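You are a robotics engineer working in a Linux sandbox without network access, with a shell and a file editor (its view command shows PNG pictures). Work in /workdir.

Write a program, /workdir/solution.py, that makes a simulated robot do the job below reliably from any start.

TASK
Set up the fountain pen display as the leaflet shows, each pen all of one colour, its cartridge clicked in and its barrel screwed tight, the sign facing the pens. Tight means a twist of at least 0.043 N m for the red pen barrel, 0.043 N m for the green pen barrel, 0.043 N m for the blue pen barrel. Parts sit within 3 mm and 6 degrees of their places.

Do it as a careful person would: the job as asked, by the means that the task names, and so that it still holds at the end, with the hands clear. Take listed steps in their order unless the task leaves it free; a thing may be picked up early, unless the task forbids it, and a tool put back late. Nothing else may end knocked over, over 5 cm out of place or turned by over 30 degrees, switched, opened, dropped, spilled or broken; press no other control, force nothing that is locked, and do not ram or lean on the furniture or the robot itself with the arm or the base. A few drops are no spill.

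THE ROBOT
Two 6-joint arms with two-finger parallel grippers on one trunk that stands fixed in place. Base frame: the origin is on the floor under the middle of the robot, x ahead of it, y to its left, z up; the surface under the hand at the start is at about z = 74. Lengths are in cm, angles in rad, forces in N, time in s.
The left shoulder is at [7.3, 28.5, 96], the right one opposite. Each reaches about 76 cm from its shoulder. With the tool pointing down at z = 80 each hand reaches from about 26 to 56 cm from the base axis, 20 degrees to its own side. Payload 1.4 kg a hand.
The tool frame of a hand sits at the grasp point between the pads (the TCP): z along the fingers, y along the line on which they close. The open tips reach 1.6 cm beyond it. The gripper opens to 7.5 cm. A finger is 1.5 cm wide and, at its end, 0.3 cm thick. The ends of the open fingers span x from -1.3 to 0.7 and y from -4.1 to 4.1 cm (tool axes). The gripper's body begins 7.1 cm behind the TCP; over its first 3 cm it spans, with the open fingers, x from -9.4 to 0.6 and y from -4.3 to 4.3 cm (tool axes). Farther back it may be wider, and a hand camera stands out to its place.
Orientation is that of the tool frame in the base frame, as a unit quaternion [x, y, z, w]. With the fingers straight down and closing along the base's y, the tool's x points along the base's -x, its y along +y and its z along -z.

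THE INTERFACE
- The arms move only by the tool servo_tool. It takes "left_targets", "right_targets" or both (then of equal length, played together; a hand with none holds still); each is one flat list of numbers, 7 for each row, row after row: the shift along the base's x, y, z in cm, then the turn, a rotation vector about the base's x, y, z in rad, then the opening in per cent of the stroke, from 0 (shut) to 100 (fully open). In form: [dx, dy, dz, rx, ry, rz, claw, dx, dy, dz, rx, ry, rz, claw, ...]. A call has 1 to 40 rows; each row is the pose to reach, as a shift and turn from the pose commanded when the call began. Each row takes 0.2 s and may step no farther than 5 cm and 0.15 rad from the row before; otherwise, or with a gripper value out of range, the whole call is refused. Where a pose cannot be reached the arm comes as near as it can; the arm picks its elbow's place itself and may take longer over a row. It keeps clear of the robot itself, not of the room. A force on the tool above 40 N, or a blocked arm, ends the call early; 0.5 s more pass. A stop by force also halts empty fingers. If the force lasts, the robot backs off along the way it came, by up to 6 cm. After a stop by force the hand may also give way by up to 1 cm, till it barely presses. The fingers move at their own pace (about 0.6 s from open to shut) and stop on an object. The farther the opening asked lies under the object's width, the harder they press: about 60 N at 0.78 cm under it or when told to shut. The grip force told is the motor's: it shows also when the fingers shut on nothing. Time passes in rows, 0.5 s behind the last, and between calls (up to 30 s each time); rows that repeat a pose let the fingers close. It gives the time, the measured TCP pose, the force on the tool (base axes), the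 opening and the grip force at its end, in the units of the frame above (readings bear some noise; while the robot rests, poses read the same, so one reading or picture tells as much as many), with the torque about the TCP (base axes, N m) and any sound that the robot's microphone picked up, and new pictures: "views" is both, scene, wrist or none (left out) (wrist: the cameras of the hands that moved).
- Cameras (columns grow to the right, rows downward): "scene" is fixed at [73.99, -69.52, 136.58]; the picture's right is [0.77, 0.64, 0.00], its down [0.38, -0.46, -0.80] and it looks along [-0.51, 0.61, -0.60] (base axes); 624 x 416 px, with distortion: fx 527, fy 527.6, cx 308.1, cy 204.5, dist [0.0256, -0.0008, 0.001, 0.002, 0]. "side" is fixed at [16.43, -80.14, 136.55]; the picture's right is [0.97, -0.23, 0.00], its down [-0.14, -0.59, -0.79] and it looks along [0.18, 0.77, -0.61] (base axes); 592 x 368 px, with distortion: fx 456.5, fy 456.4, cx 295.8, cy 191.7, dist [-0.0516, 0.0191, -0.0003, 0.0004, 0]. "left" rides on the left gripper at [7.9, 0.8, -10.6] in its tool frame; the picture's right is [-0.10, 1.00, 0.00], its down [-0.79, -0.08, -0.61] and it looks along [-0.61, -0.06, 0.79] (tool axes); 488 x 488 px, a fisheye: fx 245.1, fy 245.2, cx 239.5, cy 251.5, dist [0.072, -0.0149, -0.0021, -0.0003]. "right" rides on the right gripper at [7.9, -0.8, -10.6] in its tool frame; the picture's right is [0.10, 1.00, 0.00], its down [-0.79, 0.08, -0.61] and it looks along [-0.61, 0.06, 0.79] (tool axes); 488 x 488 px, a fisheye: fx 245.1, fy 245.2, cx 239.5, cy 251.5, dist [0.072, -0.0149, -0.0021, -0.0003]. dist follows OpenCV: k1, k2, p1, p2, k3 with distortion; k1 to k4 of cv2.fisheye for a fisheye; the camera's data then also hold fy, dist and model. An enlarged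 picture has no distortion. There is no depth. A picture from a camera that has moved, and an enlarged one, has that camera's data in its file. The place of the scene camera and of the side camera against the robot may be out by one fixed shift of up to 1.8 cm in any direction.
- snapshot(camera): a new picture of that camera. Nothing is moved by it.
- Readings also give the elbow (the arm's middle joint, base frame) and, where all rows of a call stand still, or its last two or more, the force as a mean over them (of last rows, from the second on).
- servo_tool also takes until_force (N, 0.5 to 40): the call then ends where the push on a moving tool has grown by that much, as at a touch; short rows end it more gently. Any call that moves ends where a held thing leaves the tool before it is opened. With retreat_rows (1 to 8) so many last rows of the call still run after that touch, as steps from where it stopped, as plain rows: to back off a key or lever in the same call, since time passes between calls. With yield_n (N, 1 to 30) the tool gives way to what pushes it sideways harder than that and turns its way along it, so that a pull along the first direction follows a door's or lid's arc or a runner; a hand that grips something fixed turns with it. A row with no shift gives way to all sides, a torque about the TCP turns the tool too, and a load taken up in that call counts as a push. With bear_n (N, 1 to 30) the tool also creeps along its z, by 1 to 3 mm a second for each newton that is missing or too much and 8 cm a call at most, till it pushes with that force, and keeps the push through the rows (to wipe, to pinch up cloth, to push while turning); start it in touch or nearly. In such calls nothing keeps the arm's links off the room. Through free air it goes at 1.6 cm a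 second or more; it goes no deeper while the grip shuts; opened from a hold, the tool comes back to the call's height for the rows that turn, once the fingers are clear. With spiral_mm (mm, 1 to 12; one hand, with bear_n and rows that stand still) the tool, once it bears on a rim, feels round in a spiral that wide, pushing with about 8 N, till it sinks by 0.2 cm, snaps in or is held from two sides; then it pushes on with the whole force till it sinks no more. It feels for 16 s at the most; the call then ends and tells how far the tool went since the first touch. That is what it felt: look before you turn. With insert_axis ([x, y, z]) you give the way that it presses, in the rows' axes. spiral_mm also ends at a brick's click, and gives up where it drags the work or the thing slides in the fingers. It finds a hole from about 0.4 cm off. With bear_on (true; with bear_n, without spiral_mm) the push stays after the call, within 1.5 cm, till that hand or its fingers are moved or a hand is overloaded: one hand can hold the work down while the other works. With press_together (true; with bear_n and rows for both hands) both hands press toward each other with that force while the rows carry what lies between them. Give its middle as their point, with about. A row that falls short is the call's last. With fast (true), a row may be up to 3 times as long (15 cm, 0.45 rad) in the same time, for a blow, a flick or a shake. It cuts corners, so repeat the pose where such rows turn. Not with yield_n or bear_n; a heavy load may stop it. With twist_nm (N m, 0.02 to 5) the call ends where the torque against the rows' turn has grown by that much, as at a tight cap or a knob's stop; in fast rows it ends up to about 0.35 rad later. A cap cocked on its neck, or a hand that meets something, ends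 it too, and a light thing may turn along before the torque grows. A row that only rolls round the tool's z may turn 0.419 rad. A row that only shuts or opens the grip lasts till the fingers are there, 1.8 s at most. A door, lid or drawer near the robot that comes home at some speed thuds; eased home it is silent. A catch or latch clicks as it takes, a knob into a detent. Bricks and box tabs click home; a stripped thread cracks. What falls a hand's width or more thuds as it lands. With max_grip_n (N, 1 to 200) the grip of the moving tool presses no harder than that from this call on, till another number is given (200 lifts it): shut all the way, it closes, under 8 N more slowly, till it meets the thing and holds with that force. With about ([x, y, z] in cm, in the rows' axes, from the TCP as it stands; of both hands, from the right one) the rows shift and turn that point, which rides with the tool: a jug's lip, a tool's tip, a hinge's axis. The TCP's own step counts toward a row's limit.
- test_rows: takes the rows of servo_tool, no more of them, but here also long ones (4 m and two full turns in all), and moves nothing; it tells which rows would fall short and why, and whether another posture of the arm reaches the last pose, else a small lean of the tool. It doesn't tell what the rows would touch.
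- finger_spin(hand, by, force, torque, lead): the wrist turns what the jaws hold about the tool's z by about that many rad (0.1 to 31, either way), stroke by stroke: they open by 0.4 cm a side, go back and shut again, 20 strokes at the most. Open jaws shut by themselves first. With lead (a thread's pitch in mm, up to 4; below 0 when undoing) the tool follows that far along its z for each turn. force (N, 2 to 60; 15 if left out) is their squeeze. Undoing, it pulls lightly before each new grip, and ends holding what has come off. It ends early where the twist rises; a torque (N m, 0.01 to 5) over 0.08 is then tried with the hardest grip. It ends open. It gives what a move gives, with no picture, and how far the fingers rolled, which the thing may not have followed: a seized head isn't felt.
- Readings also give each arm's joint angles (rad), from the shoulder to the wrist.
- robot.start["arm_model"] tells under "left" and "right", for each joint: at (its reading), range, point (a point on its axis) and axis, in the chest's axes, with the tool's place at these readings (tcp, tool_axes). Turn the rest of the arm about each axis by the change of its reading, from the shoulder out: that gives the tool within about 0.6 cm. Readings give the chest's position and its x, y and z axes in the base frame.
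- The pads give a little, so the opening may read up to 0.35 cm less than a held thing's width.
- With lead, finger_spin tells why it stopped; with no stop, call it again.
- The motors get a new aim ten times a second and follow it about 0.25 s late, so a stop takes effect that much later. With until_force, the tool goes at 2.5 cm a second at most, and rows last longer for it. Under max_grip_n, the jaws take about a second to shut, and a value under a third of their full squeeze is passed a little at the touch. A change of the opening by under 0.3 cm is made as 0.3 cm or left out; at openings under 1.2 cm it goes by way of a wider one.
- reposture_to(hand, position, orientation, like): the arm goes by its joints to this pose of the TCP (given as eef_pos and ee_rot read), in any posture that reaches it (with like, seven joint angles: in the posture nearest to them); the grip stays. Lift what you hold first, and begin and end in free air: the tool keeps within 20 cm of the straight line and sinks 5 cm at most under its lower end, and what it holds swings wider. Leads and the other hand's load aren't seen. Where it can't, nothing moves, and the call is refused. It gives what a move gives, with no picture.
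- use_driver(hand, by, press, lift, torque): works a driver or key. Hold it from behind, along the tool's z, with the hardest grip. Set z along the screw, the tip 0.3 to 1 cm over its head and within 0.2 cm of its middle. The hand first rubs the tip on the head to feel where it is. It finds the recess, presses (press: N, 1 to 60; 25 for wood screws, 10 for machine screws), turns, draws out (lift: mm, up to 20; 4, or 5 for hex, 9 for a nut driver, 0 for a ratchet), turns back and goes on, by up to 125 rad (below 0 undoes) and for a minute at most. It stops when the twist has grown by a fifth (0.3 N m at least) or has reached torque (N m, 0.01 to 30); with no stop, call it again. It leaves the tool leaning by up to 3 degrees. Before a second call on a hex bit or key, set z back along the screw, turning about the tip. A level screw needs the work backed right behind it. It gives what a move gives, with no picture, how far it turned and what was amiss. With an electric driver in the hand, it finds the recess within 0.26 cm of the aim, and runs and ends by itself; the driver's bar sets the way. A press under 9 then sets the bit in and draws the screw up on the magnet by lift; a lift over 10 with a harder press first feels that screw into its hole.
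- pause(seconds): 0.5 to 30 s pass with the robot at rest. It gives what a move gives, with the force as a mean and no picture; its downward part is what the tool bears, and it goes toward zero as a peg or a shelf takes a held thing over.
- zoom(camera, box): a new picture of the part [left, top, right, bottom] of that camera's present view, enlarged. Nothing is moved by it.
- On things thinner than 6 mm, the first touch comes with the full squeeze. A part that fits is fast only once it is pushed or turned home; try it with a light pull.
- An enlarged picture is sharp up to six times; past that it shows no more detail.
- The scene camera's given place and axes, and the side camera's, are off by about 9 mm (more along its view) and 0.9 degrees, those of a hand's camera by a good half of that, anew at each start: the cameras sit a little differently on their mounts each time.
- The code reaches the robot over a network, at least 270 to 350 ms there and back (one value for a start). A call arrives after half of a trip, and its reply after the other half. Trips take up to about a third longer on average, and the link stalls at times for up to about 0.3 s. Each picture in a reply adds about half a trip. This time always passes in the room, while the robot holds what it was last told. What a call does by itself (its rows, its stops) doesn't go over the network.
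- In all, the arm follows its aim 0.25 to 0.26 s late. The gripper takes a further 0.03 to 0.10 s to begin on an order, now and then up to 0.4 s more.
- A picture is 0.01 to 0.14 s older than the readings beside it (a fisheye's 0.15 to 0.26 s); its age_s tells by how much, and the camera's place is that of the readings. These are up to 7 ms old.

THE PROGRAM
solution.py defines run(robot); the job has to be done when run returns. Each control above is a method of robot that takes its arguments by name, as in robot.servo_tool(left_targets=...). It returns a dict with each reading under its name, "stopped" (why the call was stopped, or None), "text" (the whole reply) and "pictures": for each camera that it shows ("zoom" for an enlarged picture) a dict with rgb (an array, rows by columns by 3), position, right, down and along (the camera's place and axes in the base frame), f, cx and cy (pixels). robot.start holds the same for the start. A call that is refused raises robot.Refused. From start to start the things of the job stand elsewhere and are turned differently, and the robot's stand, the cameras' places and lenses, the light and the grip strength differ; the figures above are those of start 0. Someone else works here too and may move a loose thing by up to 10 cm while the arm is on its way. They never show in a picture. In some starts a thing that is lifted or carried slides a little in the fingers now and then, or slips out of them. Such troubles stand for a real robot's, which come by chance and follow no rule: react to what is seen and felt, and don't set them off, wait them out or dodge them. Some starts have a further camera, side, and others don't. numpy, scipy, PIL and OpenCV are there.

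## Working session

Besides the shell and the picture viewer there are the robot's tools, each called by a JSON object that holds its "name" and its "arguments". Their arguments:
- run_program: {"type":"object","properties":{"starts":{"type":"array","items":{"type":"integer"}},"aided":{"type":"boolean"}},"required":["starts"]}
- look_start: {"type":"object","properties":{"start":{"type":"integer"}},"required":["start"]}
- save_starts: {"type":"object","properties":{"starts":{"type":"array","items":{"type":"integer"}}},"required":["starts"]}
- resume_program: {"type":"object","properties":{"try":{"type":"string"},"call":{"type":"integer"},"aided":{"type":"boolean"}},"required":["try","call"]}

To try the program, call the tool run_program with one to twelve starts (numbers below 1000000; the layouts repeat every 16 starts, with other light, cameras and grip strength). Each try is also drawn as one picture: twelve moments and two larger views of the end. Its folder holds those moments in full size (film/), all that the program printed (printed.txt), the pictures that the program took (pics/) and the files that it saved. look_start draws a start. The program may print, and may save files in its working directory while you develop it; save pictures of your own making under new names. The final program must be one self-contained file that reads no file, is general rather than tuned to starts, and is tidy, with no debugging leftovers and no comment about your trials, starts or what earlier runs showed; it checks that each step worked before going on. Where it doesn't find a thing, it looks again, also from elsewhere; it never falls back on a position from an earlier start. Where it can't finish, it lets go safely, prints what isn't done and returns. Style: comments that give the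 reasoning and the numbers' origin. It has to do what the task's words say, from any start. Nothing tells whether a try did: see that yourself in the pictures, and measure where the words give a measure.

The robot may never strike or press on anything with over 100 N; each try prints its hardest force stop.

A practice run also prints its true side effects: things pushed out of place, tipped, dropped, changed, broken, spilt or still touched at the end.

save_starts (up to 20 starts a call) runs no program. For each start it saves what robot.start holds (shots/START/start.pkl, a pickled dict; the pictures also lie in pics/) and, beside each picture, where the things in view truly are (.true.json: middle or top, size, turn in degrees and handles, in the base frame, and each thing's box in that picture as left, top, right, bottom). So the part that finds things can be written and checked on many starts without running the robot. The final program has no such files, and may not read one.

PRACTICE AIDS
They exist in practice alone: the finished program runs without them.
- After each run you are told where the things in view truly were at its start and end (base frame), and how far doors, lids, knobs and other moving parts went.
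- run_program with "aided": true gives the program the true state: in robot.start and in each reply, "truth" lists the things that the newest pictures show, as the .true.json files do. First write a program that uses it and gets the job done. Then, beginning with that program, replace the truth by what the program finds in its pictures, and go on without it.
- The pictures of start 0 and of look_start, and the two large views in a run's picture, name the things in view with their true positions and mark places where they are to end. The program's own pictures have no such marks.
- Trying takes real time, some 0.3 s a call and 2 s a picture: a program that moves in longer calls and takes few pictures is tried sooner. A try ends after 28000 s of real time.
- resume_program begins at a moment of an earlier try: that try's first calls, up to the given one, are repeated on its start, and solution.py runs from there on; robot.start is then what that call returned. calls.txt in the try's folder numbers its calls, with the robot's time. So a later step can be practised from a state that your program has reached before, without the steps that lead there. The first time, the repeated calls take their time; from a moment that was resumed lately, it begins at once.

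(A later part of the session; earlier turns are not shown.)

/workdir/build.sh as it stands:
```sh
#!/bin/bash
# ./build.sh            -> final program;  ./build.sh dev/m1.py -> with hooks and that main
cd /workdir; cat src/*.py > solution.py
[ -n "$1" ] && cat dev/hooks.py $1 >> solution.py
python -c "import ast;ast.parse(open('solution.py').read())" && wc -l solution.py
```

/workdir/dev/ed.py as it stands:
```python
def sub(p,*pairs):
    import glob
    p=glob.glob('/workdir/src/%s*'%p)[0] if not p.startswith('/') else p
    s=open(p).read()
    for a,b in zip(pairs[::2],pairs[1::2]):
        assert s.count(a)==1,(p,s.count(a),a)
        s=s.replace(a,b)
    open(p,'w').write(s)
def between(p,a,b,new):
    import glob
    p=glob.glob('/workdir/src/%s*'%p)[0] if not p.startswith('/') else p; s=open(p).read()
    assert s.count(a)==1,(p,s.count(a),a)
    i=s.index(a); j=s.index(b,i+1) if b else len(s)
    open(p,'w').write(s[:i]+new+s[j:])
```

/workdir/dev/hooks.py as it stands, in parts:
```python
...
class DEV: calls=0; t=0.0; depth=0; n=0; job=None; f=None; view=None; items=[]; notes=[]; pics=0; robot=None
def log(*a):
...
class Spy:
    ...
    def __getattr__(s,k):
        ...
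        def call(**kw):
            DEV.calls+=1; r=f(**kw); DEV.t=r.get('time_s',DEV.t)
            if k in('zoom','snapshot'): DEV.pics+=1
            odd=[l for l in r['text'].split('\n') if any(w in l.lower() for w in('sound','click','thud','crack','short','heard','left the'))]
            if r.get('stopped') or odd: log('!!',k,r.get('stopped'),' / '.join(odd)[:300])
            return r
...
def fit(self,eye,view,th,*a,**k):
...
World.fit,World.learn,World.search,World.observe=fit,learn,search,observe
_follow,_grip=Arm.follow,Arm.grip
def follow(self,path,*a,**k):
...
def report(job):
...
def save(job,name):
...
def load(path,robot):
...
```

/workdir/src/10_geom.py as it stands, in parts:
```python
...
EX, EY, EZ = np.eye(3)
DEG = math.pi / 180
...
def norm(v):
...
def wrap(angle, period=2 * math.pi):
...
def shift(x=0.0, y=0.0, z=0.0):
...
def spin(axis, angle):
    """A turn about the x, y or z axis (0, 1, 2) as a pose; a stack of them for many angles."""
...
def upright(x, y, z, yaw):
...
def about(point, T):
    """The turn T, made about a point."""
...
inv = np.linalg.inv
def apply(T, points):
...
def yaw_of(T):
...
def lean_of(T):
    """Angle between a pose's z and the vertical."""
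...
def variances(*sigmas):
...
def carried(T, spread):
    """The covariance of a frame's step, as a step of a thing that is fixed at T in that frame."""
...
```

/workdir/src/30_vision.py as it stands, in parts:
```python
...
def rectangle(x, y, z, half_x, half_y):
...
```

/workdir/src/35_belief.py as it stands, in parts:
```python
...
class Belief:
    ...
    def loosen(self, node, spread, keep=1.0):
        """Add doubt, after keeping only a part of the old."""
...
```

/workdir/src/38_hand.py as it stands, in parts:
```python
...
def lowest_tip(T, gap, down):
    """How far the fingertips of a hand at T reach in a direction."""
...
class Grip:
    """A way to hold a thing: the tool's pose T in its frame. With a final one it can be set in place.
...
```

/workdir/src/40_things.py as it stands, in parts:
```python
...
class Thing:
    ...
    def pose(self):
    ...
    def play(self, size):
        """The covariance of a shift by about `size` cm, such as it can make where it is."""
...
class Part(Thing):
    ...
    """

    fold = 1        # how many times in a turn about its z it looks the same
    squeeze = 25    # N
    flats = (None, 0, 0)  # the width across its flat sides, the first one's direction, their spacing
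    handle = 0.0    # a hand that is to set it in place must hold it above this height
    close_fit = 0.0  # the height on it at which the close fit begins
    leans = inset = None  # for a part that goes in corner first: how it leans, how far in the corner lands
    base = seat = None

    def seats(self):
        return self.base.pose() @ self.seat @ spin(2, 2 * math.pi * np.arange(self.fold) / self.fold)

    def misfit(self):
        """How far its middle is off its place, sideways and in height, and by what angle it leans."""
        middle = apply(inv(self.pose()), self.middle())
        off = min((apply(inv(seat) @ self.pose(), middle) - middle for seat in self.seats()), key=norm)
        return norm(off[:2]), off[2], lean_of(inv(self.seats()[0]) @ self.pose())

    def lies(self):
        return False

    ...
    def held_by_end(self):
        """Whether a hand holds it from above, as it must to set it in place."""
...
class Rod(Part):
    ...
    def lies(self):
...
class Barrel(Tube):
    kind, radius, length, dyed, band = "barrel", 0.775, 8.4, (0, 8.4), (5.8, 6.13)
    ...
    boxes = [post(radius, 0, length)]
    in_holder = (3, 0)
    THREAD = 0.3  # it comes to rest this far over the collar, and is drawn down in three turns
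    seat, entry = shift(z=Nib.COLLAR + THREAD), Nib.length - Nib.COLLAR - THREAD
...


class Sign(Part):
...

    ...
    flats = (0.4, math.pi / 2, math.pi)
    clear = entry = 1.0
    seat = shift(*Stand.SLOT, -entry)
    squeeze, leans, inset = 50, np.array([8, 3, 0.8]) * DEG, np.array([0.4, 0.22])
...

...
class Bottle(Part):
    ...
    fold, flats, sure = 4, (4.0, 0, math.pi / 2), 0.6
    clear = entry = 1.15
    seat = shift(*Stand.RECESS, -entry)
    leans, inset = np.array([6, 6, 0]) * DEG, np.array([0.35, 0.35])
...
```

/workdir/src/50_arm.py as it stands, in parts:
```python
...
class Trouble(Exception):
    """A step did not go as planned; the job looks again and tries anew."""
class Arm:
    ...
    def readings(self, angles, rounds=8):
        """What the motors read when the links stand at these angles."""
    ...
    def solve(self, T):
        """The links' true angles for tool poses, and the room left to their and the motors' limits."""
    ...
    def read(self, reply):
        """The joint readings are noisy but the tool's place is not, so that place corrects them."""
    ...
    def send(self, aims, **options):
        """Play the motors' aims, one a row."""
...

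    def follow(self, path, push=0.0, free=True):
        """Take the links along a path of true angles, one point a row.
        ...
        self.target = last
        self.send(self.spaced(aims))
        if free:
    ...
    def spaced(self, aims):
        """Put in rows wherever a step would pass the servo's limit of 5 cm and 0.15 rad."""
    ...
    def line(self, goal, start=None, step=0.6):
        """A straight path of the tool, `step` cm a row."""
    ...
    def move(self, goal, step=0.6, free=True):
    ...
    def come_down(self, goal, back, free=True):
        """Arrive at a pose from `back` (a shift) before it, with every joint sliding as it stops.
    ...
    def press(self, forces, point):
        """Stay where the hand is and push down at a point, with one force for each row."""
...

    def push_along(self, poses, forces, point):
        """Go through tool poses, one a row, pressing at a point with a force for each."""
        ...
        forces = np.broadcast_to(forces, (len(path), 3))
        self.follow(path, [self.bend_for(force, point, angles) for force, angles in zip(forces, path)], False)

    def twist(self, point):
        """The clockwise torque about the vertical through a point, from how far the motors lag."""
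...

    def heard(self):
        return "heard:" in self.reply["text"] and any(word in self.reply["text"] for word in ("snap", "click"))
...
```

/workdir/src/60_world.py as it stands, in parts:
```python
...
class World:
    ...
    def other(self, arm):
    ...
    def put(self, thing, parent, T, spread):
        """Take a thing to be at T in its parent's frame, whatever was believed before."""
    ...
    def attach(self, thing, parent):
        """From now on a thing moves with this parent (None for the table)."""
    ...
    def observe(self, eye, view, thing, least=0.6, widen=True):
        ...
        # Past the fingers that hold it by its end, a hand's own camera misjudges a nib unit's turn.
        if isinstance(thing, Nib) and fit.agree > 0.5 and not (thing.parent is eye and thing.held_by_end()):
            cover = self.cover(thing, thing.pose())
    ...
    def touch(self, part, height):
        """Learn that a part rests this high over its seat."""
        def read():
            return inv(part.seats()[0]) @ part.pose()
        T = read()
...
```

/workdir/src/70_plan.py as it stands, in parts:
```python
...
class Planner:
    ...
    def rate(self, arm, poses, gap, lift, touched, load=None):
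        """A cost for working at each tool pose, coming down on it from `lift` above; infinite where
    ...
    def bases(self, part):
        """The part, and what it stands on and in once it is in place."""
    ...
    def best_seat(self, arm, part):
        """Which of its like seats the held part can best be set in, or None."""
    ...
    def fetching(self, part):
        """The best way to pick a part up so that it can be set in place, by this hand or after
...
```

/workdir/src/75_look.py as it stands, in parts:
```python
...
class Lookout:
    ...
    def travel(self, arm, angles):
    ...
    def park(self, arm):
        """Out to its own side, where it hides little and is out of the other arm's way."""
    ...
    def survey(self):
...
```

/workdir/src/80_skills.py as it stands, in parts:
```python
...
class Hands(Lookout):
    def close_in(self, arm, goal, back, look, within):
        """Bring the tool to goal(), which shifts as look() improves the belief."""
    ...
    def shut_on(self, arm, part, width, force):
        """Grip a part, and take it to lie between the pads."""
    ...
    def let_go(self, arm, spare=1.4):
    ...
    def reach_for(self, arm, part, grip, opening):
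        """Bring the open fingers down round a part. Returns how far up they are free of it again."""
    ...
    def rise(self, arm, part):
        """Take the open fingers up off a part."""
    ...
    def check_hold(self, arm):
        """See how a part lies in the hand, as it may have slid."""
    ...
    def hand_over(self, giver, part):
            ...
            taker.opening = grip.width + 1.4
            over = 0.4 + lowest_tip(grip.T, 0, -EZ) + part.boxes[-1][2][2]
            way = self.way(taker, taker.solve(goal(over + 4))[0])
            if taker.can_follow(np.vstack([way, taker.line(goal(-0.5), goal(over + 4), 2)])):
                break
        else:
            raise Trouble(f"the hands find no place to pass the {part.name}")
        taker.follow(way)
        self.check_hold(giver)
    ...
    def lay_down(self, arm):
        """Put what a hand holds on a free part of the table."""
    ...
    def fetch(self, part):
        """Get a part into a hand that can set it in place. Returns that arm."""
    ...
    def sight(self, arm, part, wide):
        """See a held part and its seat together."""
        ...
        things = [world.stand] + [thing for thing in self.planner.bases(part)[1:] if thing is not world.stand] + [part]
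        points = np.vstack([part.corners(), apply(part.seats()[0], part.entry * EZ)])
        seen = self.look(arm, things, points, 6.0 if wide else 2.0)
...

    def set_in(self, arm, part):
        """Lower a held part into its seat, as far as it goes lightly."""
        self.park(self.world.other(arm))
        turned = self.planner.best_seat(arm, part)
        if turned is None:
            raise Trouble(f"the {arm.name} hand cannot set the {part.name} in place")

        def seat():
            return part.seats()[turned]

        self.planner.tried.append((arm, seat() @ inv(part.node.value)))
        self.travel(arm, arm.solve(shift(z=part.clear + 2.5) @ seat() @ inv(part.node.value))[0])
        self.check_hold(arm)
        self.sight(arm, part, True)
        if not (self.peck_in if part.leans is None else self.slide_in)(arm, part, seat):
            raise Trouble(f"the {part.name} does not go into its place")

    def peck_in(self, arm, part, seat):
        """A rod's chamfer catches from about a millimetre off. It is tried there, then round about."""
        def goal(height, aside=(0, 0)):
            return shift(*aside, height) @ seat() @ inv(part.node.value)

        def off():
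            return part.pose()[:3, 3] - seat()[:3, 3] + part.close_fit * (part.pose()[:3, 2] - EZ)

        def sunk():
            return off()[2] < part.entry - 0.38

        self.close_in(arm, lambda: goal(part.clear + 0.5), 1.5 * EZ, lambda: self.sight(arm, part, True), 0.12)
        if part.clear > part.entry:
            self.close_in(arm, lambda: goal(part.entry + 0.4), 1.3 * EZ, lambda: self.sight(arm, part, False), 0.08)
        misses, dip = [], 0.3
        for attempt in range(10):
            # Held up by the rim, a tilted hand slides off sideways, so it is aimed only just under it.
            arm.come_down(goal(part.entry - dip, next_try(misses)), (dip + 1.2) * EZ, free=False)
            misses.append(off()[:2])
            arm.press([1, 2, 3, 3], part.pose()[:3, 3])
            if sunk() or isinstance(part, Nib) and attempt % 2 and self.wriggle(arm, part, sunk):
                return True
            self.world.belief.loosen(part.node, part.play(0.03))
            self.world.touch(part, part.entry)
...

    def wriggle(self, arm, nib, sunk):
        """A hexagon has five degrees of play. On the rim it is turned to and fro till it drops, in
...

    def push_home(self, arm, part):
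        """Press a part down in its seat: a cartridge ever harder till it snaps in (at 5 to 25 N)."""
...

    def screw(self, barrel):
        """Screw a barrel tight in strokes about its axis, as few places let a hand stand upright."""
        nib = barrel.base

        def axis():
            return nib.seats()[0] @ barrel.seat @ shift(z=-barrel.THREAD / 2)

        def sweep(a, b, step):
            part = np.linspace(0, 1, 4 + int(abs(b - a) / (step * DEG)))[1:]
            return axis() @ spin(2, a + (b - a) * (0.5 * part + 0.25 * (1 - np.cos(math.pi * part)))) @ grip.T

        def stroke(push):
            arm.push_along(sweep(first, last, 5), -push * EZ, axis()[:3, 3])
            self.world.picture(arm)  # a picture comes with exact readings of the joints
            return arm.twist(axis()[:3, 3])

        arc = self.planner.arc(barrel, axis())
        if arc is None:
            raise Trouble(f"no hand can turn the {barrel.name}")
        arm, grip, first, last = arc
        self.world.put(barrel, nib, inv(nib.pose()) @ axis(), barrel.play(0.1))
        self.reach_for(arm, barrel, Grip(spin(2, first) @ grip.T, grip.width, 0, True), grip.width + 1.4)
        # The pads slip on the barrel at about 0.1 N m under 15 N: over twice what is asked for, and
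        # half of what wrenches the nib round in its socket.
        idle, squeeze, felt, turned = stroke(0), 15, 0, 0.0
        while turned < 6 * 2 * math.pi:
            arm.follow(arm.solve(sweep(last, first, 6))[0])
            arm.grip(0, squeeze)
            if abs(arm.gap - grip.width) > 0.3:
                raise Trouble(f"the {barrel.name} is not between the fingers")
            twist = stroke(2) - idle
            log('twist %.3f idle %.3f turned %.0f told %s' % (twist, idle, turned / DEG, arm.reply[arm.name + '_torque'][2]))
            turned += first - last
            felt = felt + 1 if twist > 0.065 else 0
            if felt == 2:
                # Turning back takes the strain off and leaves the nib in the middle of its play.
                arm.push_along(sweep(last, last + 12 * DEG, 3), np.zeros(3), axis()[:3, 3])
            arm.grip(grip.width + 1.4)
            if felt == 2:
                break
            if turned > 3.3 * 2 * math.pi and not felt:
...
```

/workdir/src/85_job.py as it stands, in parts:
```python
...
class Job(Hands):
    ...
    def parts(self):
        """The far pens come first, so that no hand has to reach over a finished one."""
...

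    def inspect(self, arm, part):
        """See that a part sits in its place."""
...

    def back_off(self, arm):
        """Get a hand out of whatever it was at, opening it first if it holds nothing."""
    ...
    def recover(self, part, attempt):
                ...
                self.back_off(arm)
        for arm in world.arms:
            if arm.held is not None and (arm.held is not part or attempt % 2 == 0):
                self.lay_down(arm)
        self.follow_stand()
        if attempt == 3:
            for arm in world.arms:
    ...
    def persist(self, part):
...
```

View /workdir/dev/a.png

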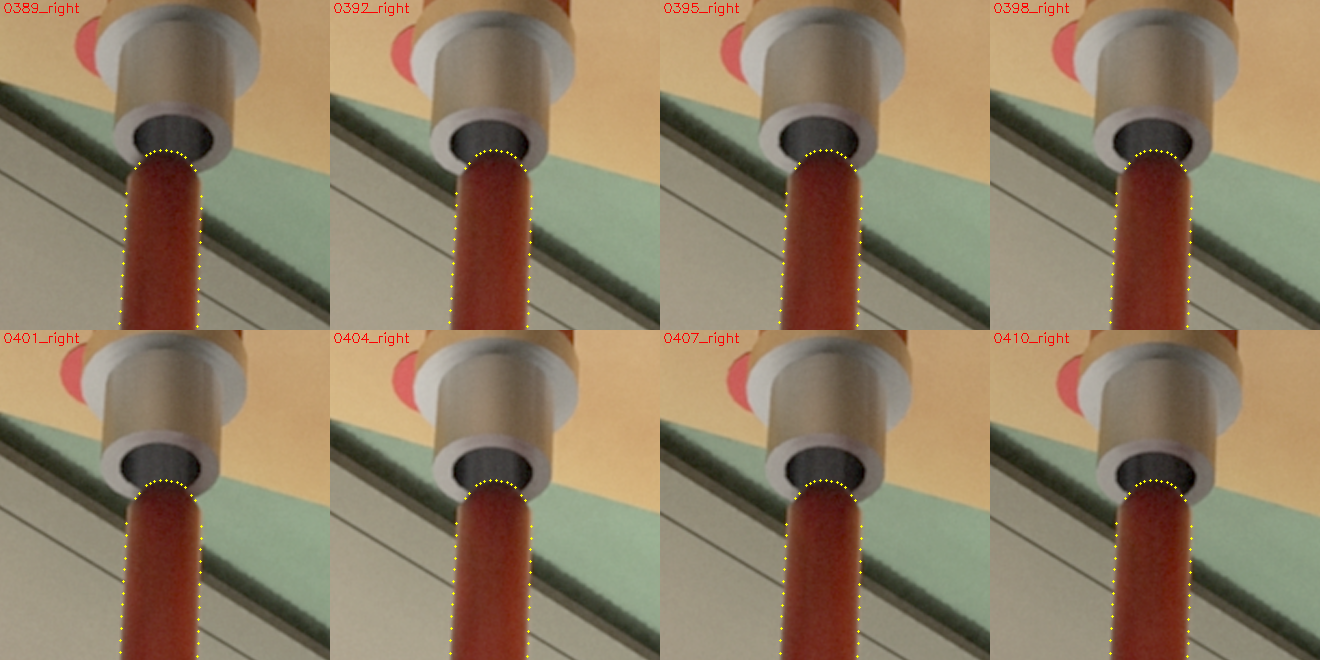

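```bash
cd /workdir && cat > /tmp/p3.py <<'EOF'
exec(open('/workdir/dev/ed.py').read())
between('80','    def set_in(','    def wriggle','''    def set_in(self, arm, part):
        """Lower a held part into its seat, as far as it goes lightly."""
        self.park(self.world.other(arm))
        if not part.turn_for(self.planner.best_seat(arm, part)):
            raise Trouble(f"the {arm.name} hand cannot set the {part.name} in place")
        self.planner.tried.append((arm, part.tool_over(0)))
        self.travel(arm, arm.solve(part.tool_over(part.clear + 2.5))[0])
        self.check_hold(arm)
        self.sight(arm, part, True)
        if isinstance(part, Rod):
            self.land(arm, part)
            self.settle(arm, part)
        else:
            self.slide_in(arm, part)

    def land(self, arm, rod):
        """Bring a rod down on the rim of its close fit, or with luck into that."""
        self.close_in(arm, lambda: rod.tool_over(rod.clear + 0.5), 1.5 * EZ, lambda: self.sight(arm, rod, True), 0.12)
        if isinstance(rod, Barrel):
            # With the cartridge inside it there is no room to swerve.
            arm.move(rod.tool_over(rod.clear - 0.9), 0.3, free=False)
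            if rod.offset()[2] > rod.clear - 0.4:
                raise Trouble(f"the {rod.name} rests on the cartridge")
            arm.move(rod.tool_over(rod.entry - 0.2), 0.3, free=False)
            return
        if rod.clear > rod.entry:
            self.close_in(arm, lambda: rod.tool_over(rod.entry + 0.4), 1.3 * EZ, lambda: self.sight(arm, rod, False), 0.08)
        # Held up by the rim, a tilted hand slides off sideways, so it is aimed only just under it.
        arm.come_down(rod.tool_over(rod.entry - 0.2), 1.4 * EZ, free=False)

    def sunk(self, arm, rod):
        """Press lightly, and see whether a rod has gone in past the rim."""
        arm.press([1, 2, 3, 3], rod.pose()[:3, 3])
        self.world.belief.loosen(rod.node, rod.play(0.04))
        self.sight(arm, rod, True)
        height = rod.offset()[2]
        log('height %.2f' % (height - rod.entry), rod.offset())
        if abs(height - rod.entry) < 0.25:
            self.world.touch(rod, rod.entry - 0.03)
        return height < rod.entry - 0.35

    def settle(self, arm, rod):
        """A rod's chamfer catches from about a millimetre off, which is as well as the arm can aim.
        So it is stirred round on the rim, under two newtons, till it drops in."""
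        aim, part = np.zeros(2), np.linspace(0, 1, 31)[1:]
        for attempt in range(7):
            if self.sunk(arm, rod):
                return
            off = rod.offset()
            if norm(off[:2]) > 0.7 or off[2] > rod.entry + 0.5:
                break
            if isinstance(rod, Nib) and attempt % 2 and self.wriggle(arm, rod):
                continue
            # Where the last aim has left it shows how far the hand falls beside its aim.
            aim = np.clip(aim - 0.6 * off[:2], -0.4, 0.4)
            angle, radius = 6 * math.pi * part + math.atan2(off[1], off[0]), 0.28 * np.minimum(4 * part, 4 * (1 - part) / 3)
            arm.push_along(np.array([shift(*aim + r * np.array([math.cos(a), math.sin(a)])) @ rod.tool_over(off[2])
                                     for a, r in zip(angle, radius)]), -2 * EZ, rod.pose()[:3, 3])
        raise Trouble(f"the {rod.name} does not go into its place")

''')
between('80','    def wriggle','    def push_home','''    def wriggle(self, arm, nib):
        """A hexagon has five degrees of play. On the rim it is turned to and fro till it drops, in
        steps so short that it is not wrenched once it has. Tells whether it seems to have."""
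        start, point, last = arm.pose(), nib.pose()[:3, 3], 0
        arm.grip(0, 25)
        for angle in (7, 14, 21, 7, -7, -14, -21, -7):
            poses = about(point, spin(2, np.linspace(last, angle, 5)[1:] * DEG)) @ start
            if np.isfinite(self.planner.rate(arm, poses, arm.gap, 0.1, self.planner.bases(nib))).all():
                arm.push_along(poses, -2.5 * EZ, point)
                last = angle
                if nib.offset()[2] < nib.entry - 0.3:
                    return True
        return False

    def slide_in(self, arm, part):
        """A square part has half a millimetre of play and no chamfer. So it leans, dips one corner
        well inside the hole, slides that against the two walls, and is stood up along them."""
        def goal(way, height, inset, leans):
            corner = np.r_[way * part.boxes[0][2][:2], 0]
            lean = spin(2, way[0] * way[1] * leans[2]) @ spin(0, -way[1] * leans[0]) @ spin(1, way[0] * leans[1])
            return part.place() @ shift(*-way * inset, height) @ about(corner, lean) @ inv(part.node.value)

        def cost(way):
            T = goal(way, part.entry - 0.5, part.inset, part.leans)
            return self.planner.rate(arm, T[None], arm.gap, 2, self.planner.bases(part), self.planner.load(arm))[0]

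        ways = sorted(map(np.array, itertools.product((-1, 1), repeat=2)), key=cost)
        for way in ([way for way in ways if cost(way) <= cost(ways[0]) + 1.5] * 4)[:4]:
            def hover():
                return goal(way, part.entry + 0.5, part.inset, part.leans)

            self.close_in(arm, hover, 1.5 * EZ, lambda: self.sight(arm, part, True), 0.12)
            arm.come_down(goal(way, part.entry - 0.25, part.inset, part.leans), 1.4 * EZ, free=False)
            # Each stage: rows, depth, what is left of the inset (x, y) and of the leans, force (x, y, down).
            stages = np.array([(0, 0.25, 1, 1, 1, 1, 1, 0, 0, 0), (3, 0.3, 1, 1, 1, 1, 1, 0, 0, 1.5),
                               (7, 0.5, 1, 0, 1, 1, 0, 0, 2.5, 1.5), (6, 0.6, 0, 0, 0.6, 1, 0, 3, 2, 1.5),
                               (7, part.entry, 0, 0, 0.2, 0, 0, 2, 1, 3), (5, part.entry, 0, 0, 0, 0, 0, 0, 0, 4)])
            rows, place = np.cumsum(stages[:, 0]), part.place()
            steps = np.column_stack([np.interp(np.arange(1, rows[-1] + 1), rows, column) for column in stages.T[1:]])
            arm.push_along(np.array([goal(way, part.entry - s[0], s[1:3] * part.inset, s[3:6] * part.leans) for s in steps]),
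                           steps[:, 6:] * np.r_[way, -1] @ place[:3, :3].T, place[:3, 3])
            arm.press([3, 1, 0], place[:3, 3])
            self.world.belief.loosen(part.node, part.play(0.15))
            self.sight(arm, part, True)
            heights = apply(inv(part.place()) @ part.pose(), rectangle(0, 0, 0, *part.boxes[0][2][:2]))[:, 2]
            log('corners', heights)
            if heights.max() < 0.6:
                return
            arm.move(shift(z=part.entry + 1) @ arm.pose(), 0.4)
            self.check_hold(arm)
        raise Trouble(f"the {part.name} does not go into its place")

''')
between('80','    def screw(',None,'''    def screw(self, barrel):
        """Screw a barrel tight in strokes about its axis, as few places let a hand stand upright."""
        nib = barrel.base

        def axis():
            return nib.seats()[0] @ barrel.seat @ shift(z=-barrel.THREAD / 2)

        def sweep(a, b, step):
            part = np.linspace(0, 1, 4 + int(abs(b - a) / (step * DEG)))[1:]
            return axis() @ spin(2, a + (b - a) * (0.5 * part + 0.25 * (1 - np.cos(math.pi * part)))) @ grip.T

        def heading():
            return last + wrap(yaw_of(inv(axis()) @ arm.pose() @ inv(grip.T)) - last - 1) + 1

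        arc = self.planner.arc(barrel, axis())
        if arc is None:
            raise Trouble(f"no hand can turn the {barrel.name}")
        arm, grip, first, last = arc
        self.world.put(barrel, nib, inv(nib.pose()) @ axis(), barrel.play(0.1))
        self.reach_for(arm, barrel, Grip(spin(2, first) @ grip.T, grip.width, 0, True), grip.width + 1.4)
        # The pads slip on the barrel at about 0.14 N m under 20 N: three times what is asked for, and
        # half of what wrenches the nib round in its socket.
        felt, turned = 0, 0.0
        while turned < 6 * 2 * math.pi and felt < 5:
            if turned:
                arm.follow(arm.solve(sweep(heading(), first, 6))[0])
            arm.grip(0, 20)
            if abs(arm.gap - grip.width) > 0.3:
                raise Trouble(f"the {barrel.name} is not between the fingers")
            t0 = arm.reply[arm.name + '_torque'][2]
            try:
                arm.push_along(sweep(first, last, 5), -2 * EZ, axis()[:3, 3], twist_nm=0.07)
            except Trouble:
                pass
            stop, t1 = arm.reply['stopped'], arm.reply[arm.name + '_torque'][2]
            ts = [self.world.robot.pause(seconds=1)[arm.name + '_torque'][2] for _ in range(3)]
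            turned += first - heading()
            log('TW by %.0f of %.0f turned %.0f' % ((first - heading()) / DEG, (first - last) / DEG, turned / DEG), t0, t1, ts, 'gap', arm.gap, stop)
            felt = felt + 1 if stop or turned > 4.3 * 2 * math.pi else 0
            arm.grip(grip.width + 1.4)
        self.rise(arm, barrel)
        return arm
''')
sub('80','apply(part.seats()[0], part.entry * EZ)','apply(part.place(), part.entry * EZ)',
'''            over = 0.4 + lowest_tip(grip.T, 0, -EZ) + part.boxes[-1][2][2]
            way = self.way(taker, taker.solve(goal(over + 4))[0])
            if taker.can_follow(np.vstack([way, taker.line(goal(-0.5), goal(over + 4), 2)])):
                break
''','''            over = 0.4 + lowest_tip(grip.T, 0, -EZ) + part.boxes[-1][2][2]
            close, room = taker.solve(np.array([goal(back) for back in np.linspace(over + 4, -0.5, 4)]))
            if room.min() > 0:
                way = self.way(taker, close[0])
                if taker.can_follow(np.vstack([way, close])):
                    break
''')
sub('50','def follow(self, path, push=0.0, free=True):','def follow(self, path, push=0.0, free=True, **options):','self.send(self.spaced(aims))','self.send(self.spaced(aims), **options)',
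 'def push_along(self, poses, forces, point):','def push_along(self, poses, forces, point, **options):',
 'for force, angles in zip(forces, path)], False)','for force, angles in zip(forces, path)], False, **options)')
between('50','    def twist(','    def heard','')
sub('60','''        if isinstance(thing, Nib) and fit.agree > 0.5 and not (thing.parent is eye and thing.held_by_end()):''',
'''        if (isinstance(thing, Nib) and fit.agree > 0.5 and thing.parent is not self.stand
                and not (thing.parent is eye and thing.held_by_end())):''',
'return inv(part.seats()[0]) @ part.pose()','return inv(part.place()) @ part.pose()')
between('40','    def misfit(','    def lies(self):\n        return False','''    def place(self):
        """The one of its like seats that it is meant for."""
        return self.seats()[self.turned]

    def turn_for(self, seat):
        self.turned = self.turned if seat is None else seat
        return seat is not None

    def tool_over(self, height):
        """The pose of the hand that holds it, when it is this high over its place."""
        return shift(z=height) @ self.place() @ inv(self.node.value)

    def offset(self):
        """How far the start of its close fit is from where it should end up."""
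        return apply(self.pose(), self.close_fit * EZ) - apply(self.place(), self.close_fit * EZ)

''')
sub('40','    base = seat = None\n','    base = seat = None\n    turned = 0\n',
 "    clear = entry = 1.0\n","    clear = entry = 1.2\n","    clear = entry = 1.15\n","    clear = entry = 1.2\n",
 "    in_holder = (3, 0)\n","    in_holder, squeeze = (3, 0), 40\n")
between('85','    def inspect(','    def back_off','''    def inspect(self, arm, part, height=0.0):
        """See that a part sits in its place, `height` over its seat.

        One camera cannot tell a shift along its line of sight. But in the mouth of its seat a part
        has next to no room sideways, which leaves only its height to be judged.
        """
        world, seat = self.world, inv(part.base.pose()) @ part.place() @ shift(z=height)
        world.put(part, part.base, seat, carried(shift(z=-part.close_fit), variances(0.04, 0.04, 0.4, 0.025, 0.025, 0.03)))
        self.sight(arm, part, True)
        off, lean = part.offset(), lean_of(inv(part.place()) @ part.pose())
        log('OFF', part.name, 'aside %.2f height %.2f lean %.1f' % (norm(off[:2]), off[2], lean / DEG))
        if norm(off[:2]) > 0.3 or off[2] > height + 0.2 or lean > 5.5 * DEG:
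            raise Trouble(f"the {part.name} does not sit right")
        world.put(part, part.base, seat, variances(0.02, 0.02, 0.02, 0.01, 0.01, 0.03))

    def press_in(self, arm, part):
        home = self.push_home(arm, part)
        self.world.attach(part, part.base)
        self.let_go(arm)
        self.rise(arm, part)
        self.inspect(arm, part)
        if not home:
            raise Trouble(f"the {part.name} does not click in")

    def install(self, part):
        """Take a part on from wherever it has got to."""
        if not part.known:
            raise Trouble(f"cannot find the {part.name}")
        if not (isinstance(part, Rod) and part.parent is part.base and norm(part.offset()) < part.entry + 0.5):
            arm = self.fetch(part)
            self.set_in(arm, part)
            self.press_in(arm, part)
        elif not (isinstance(part, Barrel) and part.offset()[2] < 0.3):
            # It is not lifted again, as it may already hold on to what it stands in.
            plan = self.planner.fetching(part)
            if plan is None:
                raise Trouble(f"no hand can get at the {part.name}")
            arm, _, grip, _ = plan
            self.reach_for(*plan)
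            self.shut_on(arm, part, grip.width, part.squeeze)
            self.settle(arm, part)
            self.press_in(arm, part)
        if isinstance(part, Barrel):
            self.inspect(self.screw(part), part, -part.THREAD)

''')
sub('85','''        for arm in world.arms:
            if arm.held is not None and (arm.held is not part or attempt % 2 == 0):
                self.lay_down(arm)
''','''        for arm in world.arms:
            # A nib unit stays where it is laid, but a round part may roll off the table.
            if arm.held is not None and (arm.held is not part or attempt == (4 if isinstance(part, Tube) else 2)):
                self.lay_down(arm)
''')
sub('/workdir/dev/hooks.py',"            if r.get('stopped') or odd: log(","            if k=='test_rows' and odd: log('TEST',r['text'][:600])\n            elif r.get('stopped') or odd: log(",
 "_follow,_grip=Arm.follow,Arm.grip","""_cf=Arm.can_follow
def can_follow(self,path):
    r=_cf(self,path)
    if not r: log('PATH',self.chain.low,self.chain.high,*[self.readings(q)+self.sag for q in path[::4]])
    return r
Arm.can_follow=can_follow
_follow,_grip=Arm.follow,Arm.grip""")
EOF
python /tmp/p3.py
cat > dev/m2.py <<'EOF'
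def main(robot):
    job=DEV.job=Job(robot); job.survey(); report(job); save(job,'0')
    for k,part in enumerate(job.parts()[0:9:3]):
        job.persist(part); save(job,'%d'%(k+1))
        if part not in job.done: break
    print('done',len(job.done))
EOF
./build.sh dev/m2.py; dev/L 026_start4 'CHECKPOINT 0' | awk '$1<=90' | cut -c1-130 | head -50
```

```text
2685 solution.py
/workdir/runs/026_start4
 51 90 CHECKPOINT 0 51
 51 90 > persist green nib unit
 51 90 > install green nib unit
 51 90 > fetch green nib unit
 51 90 > pick left green nib unit grip(tilt 102 w 1.26 span 1.26 c 0.1) 2.76
 51 90 > reach_for left green nib unit grip(tilt 102 w 1.26 span 1.26 c 0.1) 2.76
 52 98 left 16 rows at [39.5 0.7 80.9] miss mm [-0.5 2.6 -3.9] q [2 9 0 3 -5 -3]
 53 98 left roll 8.1
 53 98 left sees green nib unit 0.65/91 su 1.3 d [-2.4 3.5 2.5] r [-0.4 -0.3 0.1]
 53 98 > close_in left [0 0 1.6] 0.25
 54 101 left 7 rows at [39.9 -0.1 78.3] miss mm [1.2 -3 5] q [-2 -15 6 -10 3 -2]
 55 101 left roll 2.4
 55 101 left sees green nib unit 0.62/91 su 0.8 d [-0.1 -0.1 0.1] r [0 -0 -0.1]
 56 104 left 7 rows at [39.7 0.2 77.9] miss mm [-0.5 0.1 0.5] q [0 1 -3 6 0 -2]
 57 104 left roll 1.5
 57 104 left sees green nib unit 0.67/77 su 1.1 d [-9.6 -1.9 -3.4] r [0.7 -0.4 -0.3]
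 58 107 left 8 rows at [39.7 0.2 78] miss mm [0.5 -0.2 2] q [0 -4 -2 3 -2 1]
 59 107 left roll 1.4
 59 107 left sees green nib unit 0.65/95 su 1.0 d [-0.3 0.1 -0.2] r [0.1 0.1 0.1]
 60 110 left 7 rows at [39.7 0.2 75.9] miss mm [0.2 0.1 5.7] q [-1 -12 -2 13 -3 0]
 60 110 > shut_on left green nib unit 1.26 45
 61 112 left grip (0, 45) -> gap 1.17 force 44.5
 62 115 left 10 rows at [39.4 0.6 79.6] miss mm [-3 3.9 -8.6] q [3 13 13 -8 4 5]
 62 115 > check_hold left
 63 115 left MISSES green nib unit 0.44/34
 63 115 > seen_anyhow green nib unit
 63 115 > hand_over left green nib unit
 64 121 left 15 rows at [30.2 -0.1 82] miss mm [2.4 -1 0.2] q [-1 -3 -2 -9 -9 -5]
 64 121 > check_hold left
 65 121 left MISSES green nib unit 0.42/34
 65 121 > seen_anyhow green nib unit
 67 129 right 26 rows at [29.6 -9.1 84.6] miss mm [0.3 -0.1 -0.6] q [-1 2 -3 8 -2 -7]
 67 129 > check_hold left
 69 129 right sees nib holder 0.85/125 su 2.0 d [6.9 -1.9 2.3] r [-0.1 0.3 0.9]
 69 129 > close_in right [-0.2 -1.55 0.36] 0.15
 70 133 right 9 rows at [29.9 -5.3 83.8] miss mm [-2.1 -0.8 0.1] q [0 -4 8 -1 3 13]
 71 133 right MISSES nib holder 0.72/221
 71 133 > close_in right [-0.22 -1.72 0.4] 0.12
 72 135 right 7 rows at [30.2 -4.2 83.6] miss mm [-0.5 -0.6 0.4] q [-3 0 1 0 -6 3]
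 73 135 right MISSES nib holder 0.38/221
 73 135 right MISSES green nib unit 0.39/14
 73 135 > seen_anyhow green nib unit
 73 135 > shut_on right green nib unit 1.11 45
 74 138 right grip (0, 45) -> gap 0.00 force 43.4
 74 138 TROUBLE the right hand shut to 0.00 cm on the green nib unit
 74 138 > recover green nib unit 1
 74 138 > back_off right
 76 141 right grip (1.2,) -> gap 1.21 force 0.1
 77 144 right 11 rows at [29.9 -8.8 84.6] miss mm [2.5 0.4 -0.1] q [2 -1 -5 3 9 -6]
```

```bash
cd /workdir && ls && wc -l src/*.py dev/*.py && cat build.sh && cat dev/m2.py && cat dev/m1.py && cat dev/hooks.py
```

```text
build.sh
dev
pics
runs
shots
solution.py
src
start0
   149 src/10_geom.py
    88 src/20_kin.py
   313 src/30_vision.py
    85 src/35_belief.py
   154 src/38_hand.py
   378 src/40_things.py
   225 src/50_arm.py
   257 src/60_world.py
   280 src/70_plan.py
   195 src/75_look.py
   318 src/80_skills.py
   121 src/85_job.py
     9 dev/an1.py
    18 dev/an10.py
    33 dev/an11.py
    23 dev/an12.py
    15 dev/an13.py
    24 dev/an14.py
     8 dev/an15.py
    28 dev/an16.py
     8 dev/an17.py
    25 dev/an2.py
    13 dev/an3.py
    22 dev/an4.py
    32 dev/an5.py
    29 dev/an6.py
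    15 dev/an7.py
    12 dev/an8.py
    35 dev/an9.py
    44 dev/base.py
    13 dev/cmp.py
    21 dev/cp.py
    12 dev/crop.py
    21 dev/draw.py
    22 dev/e1.py
    33 dev/e2.py
    25 dev/e3.py
    24 dev/e4.py
    22 dev/e5.py
    42 dev/e6.py
    14 dev/ed.py
    12 dev/feas.py
   116 dev/hooks.py
    40 dev/kin.py
    28 dev/kin0.py
     2 dev/lay.py
    14 dev/lib.py
     7 dev/m1.py
     6 dev/m2.py
    21 dev/m3.py
    13 dev/mont.py
    43 dev/ov.py
    12 dev/pecks.py
    31 dev/rect.py
    16 dev/st0.py
     6 dev/truth.py
    26 dev/xarm.py
     8 dev/zat.py
  3606 total
#!/bin/bash
# ./build.sh            -> final program;  ./build.sh dev/m1.py -> with hooks and that main
cd /workdir; cat src/*.py > solution.py
[ -n "$1" ] && cat dev/hooks.py $1 >> solution.py
python -c "import ast;ast.parse(open('solution.py').read())" && wc -l solution.py
def main(robot):
    job=DEV.job=Job(robot); job.survey(); report(job); save(job,'0')
    for k,part in enumerate(job.parts()[0:9:3]):
        job.persist(part); save(job,'%d'%(k+1))
        if part not in job.done: break
    print('done',len(job.done))
def main(robot):
    job=DEV.job=Job(robot); job.survey(); report(job); save(job,'0')
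    for k,part in enumerate(job.parts()):
        job.persist(part); save(job,'%d'%(k+1))
        if part not in job.done: break
    for a in job.world.arms: job.park(a)
    print('done',len(job.done))


# ======================= development hooks (not in the final program) =======================
import os, pickle, sys, time, traceback
np.set_printoptions(precision=2, suppress=True, linewidth=200)
exec(open('/workdir/dev/draw.py').read())
class DEV: calls=0; t=0.0; depth=0; n=0; job=None; f=None; view=None; items=[]; notes=[]; pics=0; robot=None
def log(*a):
    if DEV.f is None: DEV.f=open('log.txt','w'); os.makedirs('ov',exist_ok=True)
    print('%4d %4.0f'%(DEV.calls,DEV.t),' '*DEV.depth,*a,file=DEV.f,flush=True)
def nm(x):
    if hasattr(x,'name'): return x.name
    if isinstance(x,Grip):
        return 'grip(tilt %.0f w %.2f span %.2f c %.1f)'%(math.degrees(math.atan2(-x.T[2,0],-x.T[2,2])),x.width,x.span,x.cost)
    if isinstance(x,(list,tuple)): return '['+','.join(nm(y) for y in x)+']'
    if isinstance(x,float): return '%.2f'%x
    if isinstance(x,np.ndarray): return str(x) if x.size<8 else 'arr'
    return '' if callable(x) else str(x)
class Spy:
    def __init__(s,r): s.__dict__['r']=r
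    def __getattr__(s,k):
        f=getattr(s.r,k)
        if k in('start','Refused'): return f
        def call(**kw):
            DEV.calls+=1; r=f(**kw); DEV.t=r.get('time_s',DEV.t)
            if k in('zoom','snapshot'): DEV.pics+=1
            odd=[l for l in r['text'].split('\n') if any(w in l.lower() for w in('sound','click','thud','crack','short','heard','left the'))]
            if k=='test_rows' and odd: log('TEST',r['text'][:600])
            elif r.get('stopped') or odd: log('!!',k,r.get('stopped'),' / '.join(odd)[:300])
            return r
        return call
    def __reduce__(s): return (int,())
def traced(cls,*names):
    for n in names:
        def mk(f,n):
            def g(self,*a,**k):
                log('>',n,*[nm(x) for x in a]); DEV.depth+=1
                try: return f(self,*a,**k)
                finally: DEV.depth-=1
            return g
        if hasattr(cls,n): setattr(cls,n,mk(getattr(cls,n),n))
def flush_view():
    if DEV.view is not None:
        v,name=DEV.view
        cv2.imwrite('ov/%s.jpg'%name,draw(v,DEV.items,1.0,0.6,name+'\n'+'\n'.join(DEV.notes))[...,::-1])
    DEV.view,DEV.items,DEV.notes=None,[],[]
_pic=World.picture
def picture(self,eye,*a,**k):
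    flush_view(); v=_pic(self,eye,*a,**k); v.tag='%04d_%s'%(DEV.calls,eye.name); DEV.view=(v,v.tag); return v
World.picture=picture
def note(view,th,fit,col,what):
    if DEV.view and DEV.view[0] is view and fit.seen:
        DEV.items.append((th.outline,fit.T,col)); DEV.notes.append('%s %s %.2f/%d'%(what,th.name,fit.agree,fit.seen))
_fit,_learn,_search,_obs=World.fit,World.learn,World.search,World.observe
def fit(self,eye,view,th,*a,**k):
    f=_fit(self,eye,view,th,*a,**k); f.view=view; DEV.last=f; return f
def search(self,eye,view,th,least):
    f=_search(self,eye,view,th,least)
    if f is None: log('  search',eye.name,th.name,'none')
    else: f.view=view
    return f
def learn(self,eye,th,f):
    if len(f.rows)==1: log('  %s roll %.1f'%(eye.name,f.rest[0]*0.02/DEG)); return _learn(self,eye,th,f)
    rd,nd=lambda: inv(eye.camera())@th.pose(),eye.camera_nodes()+th.nodes()
    su=self.belief.surprise(rd,nd,f); T0=rd(); _learn(self,eye,th,f); T1=rd(); d=gap_between(T0,T1)
    view=getattr(f,'view',DEV.last.view if hasattr(DEV,'last') else None); f.view=view
    note(f.view,th,Fit(T1,agree=f.agree,seen=f.seen),(0,255,255),'')
    log('  %s sees %s %.2f/%d su %.1f d %s r %s'%(eye.name,th.name,f.agree,f.seen,su,10*(T1-T0)[:3,3].round(2),(d[3:]/DEG).round(1)))
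    with open('fits.pkl','ab') as o: pickle.dump((getattr(f.view,'tag',None),th.name,T1,f.agree,eye.camera(),th.parent and th.parent.name),o)
def observe(self,eye,view,th,*a,**k):
    r=_obs(self,eye,view,th,*a,**k)
    if r is False: note(view,th,DEV.last,(255,0,0),'NO'); log('  %s MISSES %s %.2f/%d'%(eye.name,th.name,DEV.last.agree,DEV.last.seen))
    return r
World.fit,World.learn,World.search,World.observe=fit,learn,search,observe
_cf=Arm.can_follow
def can_follow(self,path):
    r=_cf(self,path)
    if not r: log('PATH',self.chain.low,self.chain.high,*[self.readings(q)+self.sag for q in path[::4]])
    return r
Arm.can_follow=can_follow
_follow,_grip=Arm.follow,Arm.grip
def follow(self,path,*a,**k):
    _follow(self,path,*a,**k); T=self.pose()
    log('  %s %d rows at %s miss mm %s q %s'%(self.name,len(path),T[:3,3].round(1),(10*(T-self.chain.fk(path[-1]))[:3,3]).round(1),np.round(1e3*(self.angles()-path[-1])).astype(int)))
def grip(self,*a,**k):
    _grip(self,*a,**k); log('  %s grip %s -> gap %.2f force %.1f'%(self.name,a,self.gap,self.reply[self.name+'_grasp_force']))
Arm.follow,Arm.grip=follow,grip
for cls in (Lookout,Hands,globals().get('Job')):
    if cls: traced(cls,*[n for n,f in vars(cls).items() if callable(f) and n[0]!='_' and n not in
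        ('look','nearest_arms','park','travel','furnish','set_out','insist_on','spot','way','parts') and not isinstance(f,staticmethod)])
def report(job):
    w=job.world
    for th in w.known():
        T=th.pose(); log('  =',th.name,apply(T,(0,0,getattr(th,'length',0)/2)).round(2),'yaw %.1f'%(yaw_of(T)/DEG if not(isinstance(th,Rod) and th.lies()) else math.atan2(-T[1,2],-T[0,2])/DEG-90),'lean %.1f'%(lean_of(T)/DEG),th.parent and th.parent.name)
    for a in w.arms: log('  =',a.name,'offsets',a.offset.value/DEG,'sd',np.sqrt(np.diag(w.belief.P)[a.offset.at])/DEG,'foot',a.foot.value*(1,1,1,1e3,1e3,1e3),'cap %.3f'%(0.13*np.exp(a.cap.value[2])),'sd %.2f'%w.belief.P[a.cap.at,a.cap.at][2,2]**.5)
def save(job,name):
    for e in job.world.arms+job.world.fixed: e.lens._blurred={}
    for a in job.world.arms: a.reply={k:v for k,v in a.reply.items() if k!='pictures'}
    pickle.dump((job,DEV.calls),open('cp_%s.pkl'%name,'wb')); log('CHECKPOINT',name,DEV.calls)
def load(path,robot):
    job,DEV.calls=pickle.load(open(path,'rb')); job.world.robot=robot
    for a in job.world.arms: a.robot=robot
    return job
class _M: pass
_m=_M(); _m.__dict__=globals(); sys.modules['sol']=_m
for _c in list(globals().values()):
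    if isinstance(_c,type) and _c.__module__==Thing.__module__ and _c is not Thing: _c.__module__='sol'
Thing.__module__='sol'
def run(robot):
    t0=time.process_time()
    try: main(Spy(robot))
    except Exception as e:
        log(traceback.format_exc()); print('EXC',repr(e)[:200])
    flush_view()
    if DEV.job: report(DEV.job)
    print('calls',DEV.calls,'pics',DEV.pics,'t %.0f'%DEV.t,'cpu %.0f'%(time.process_time()-t0))
```

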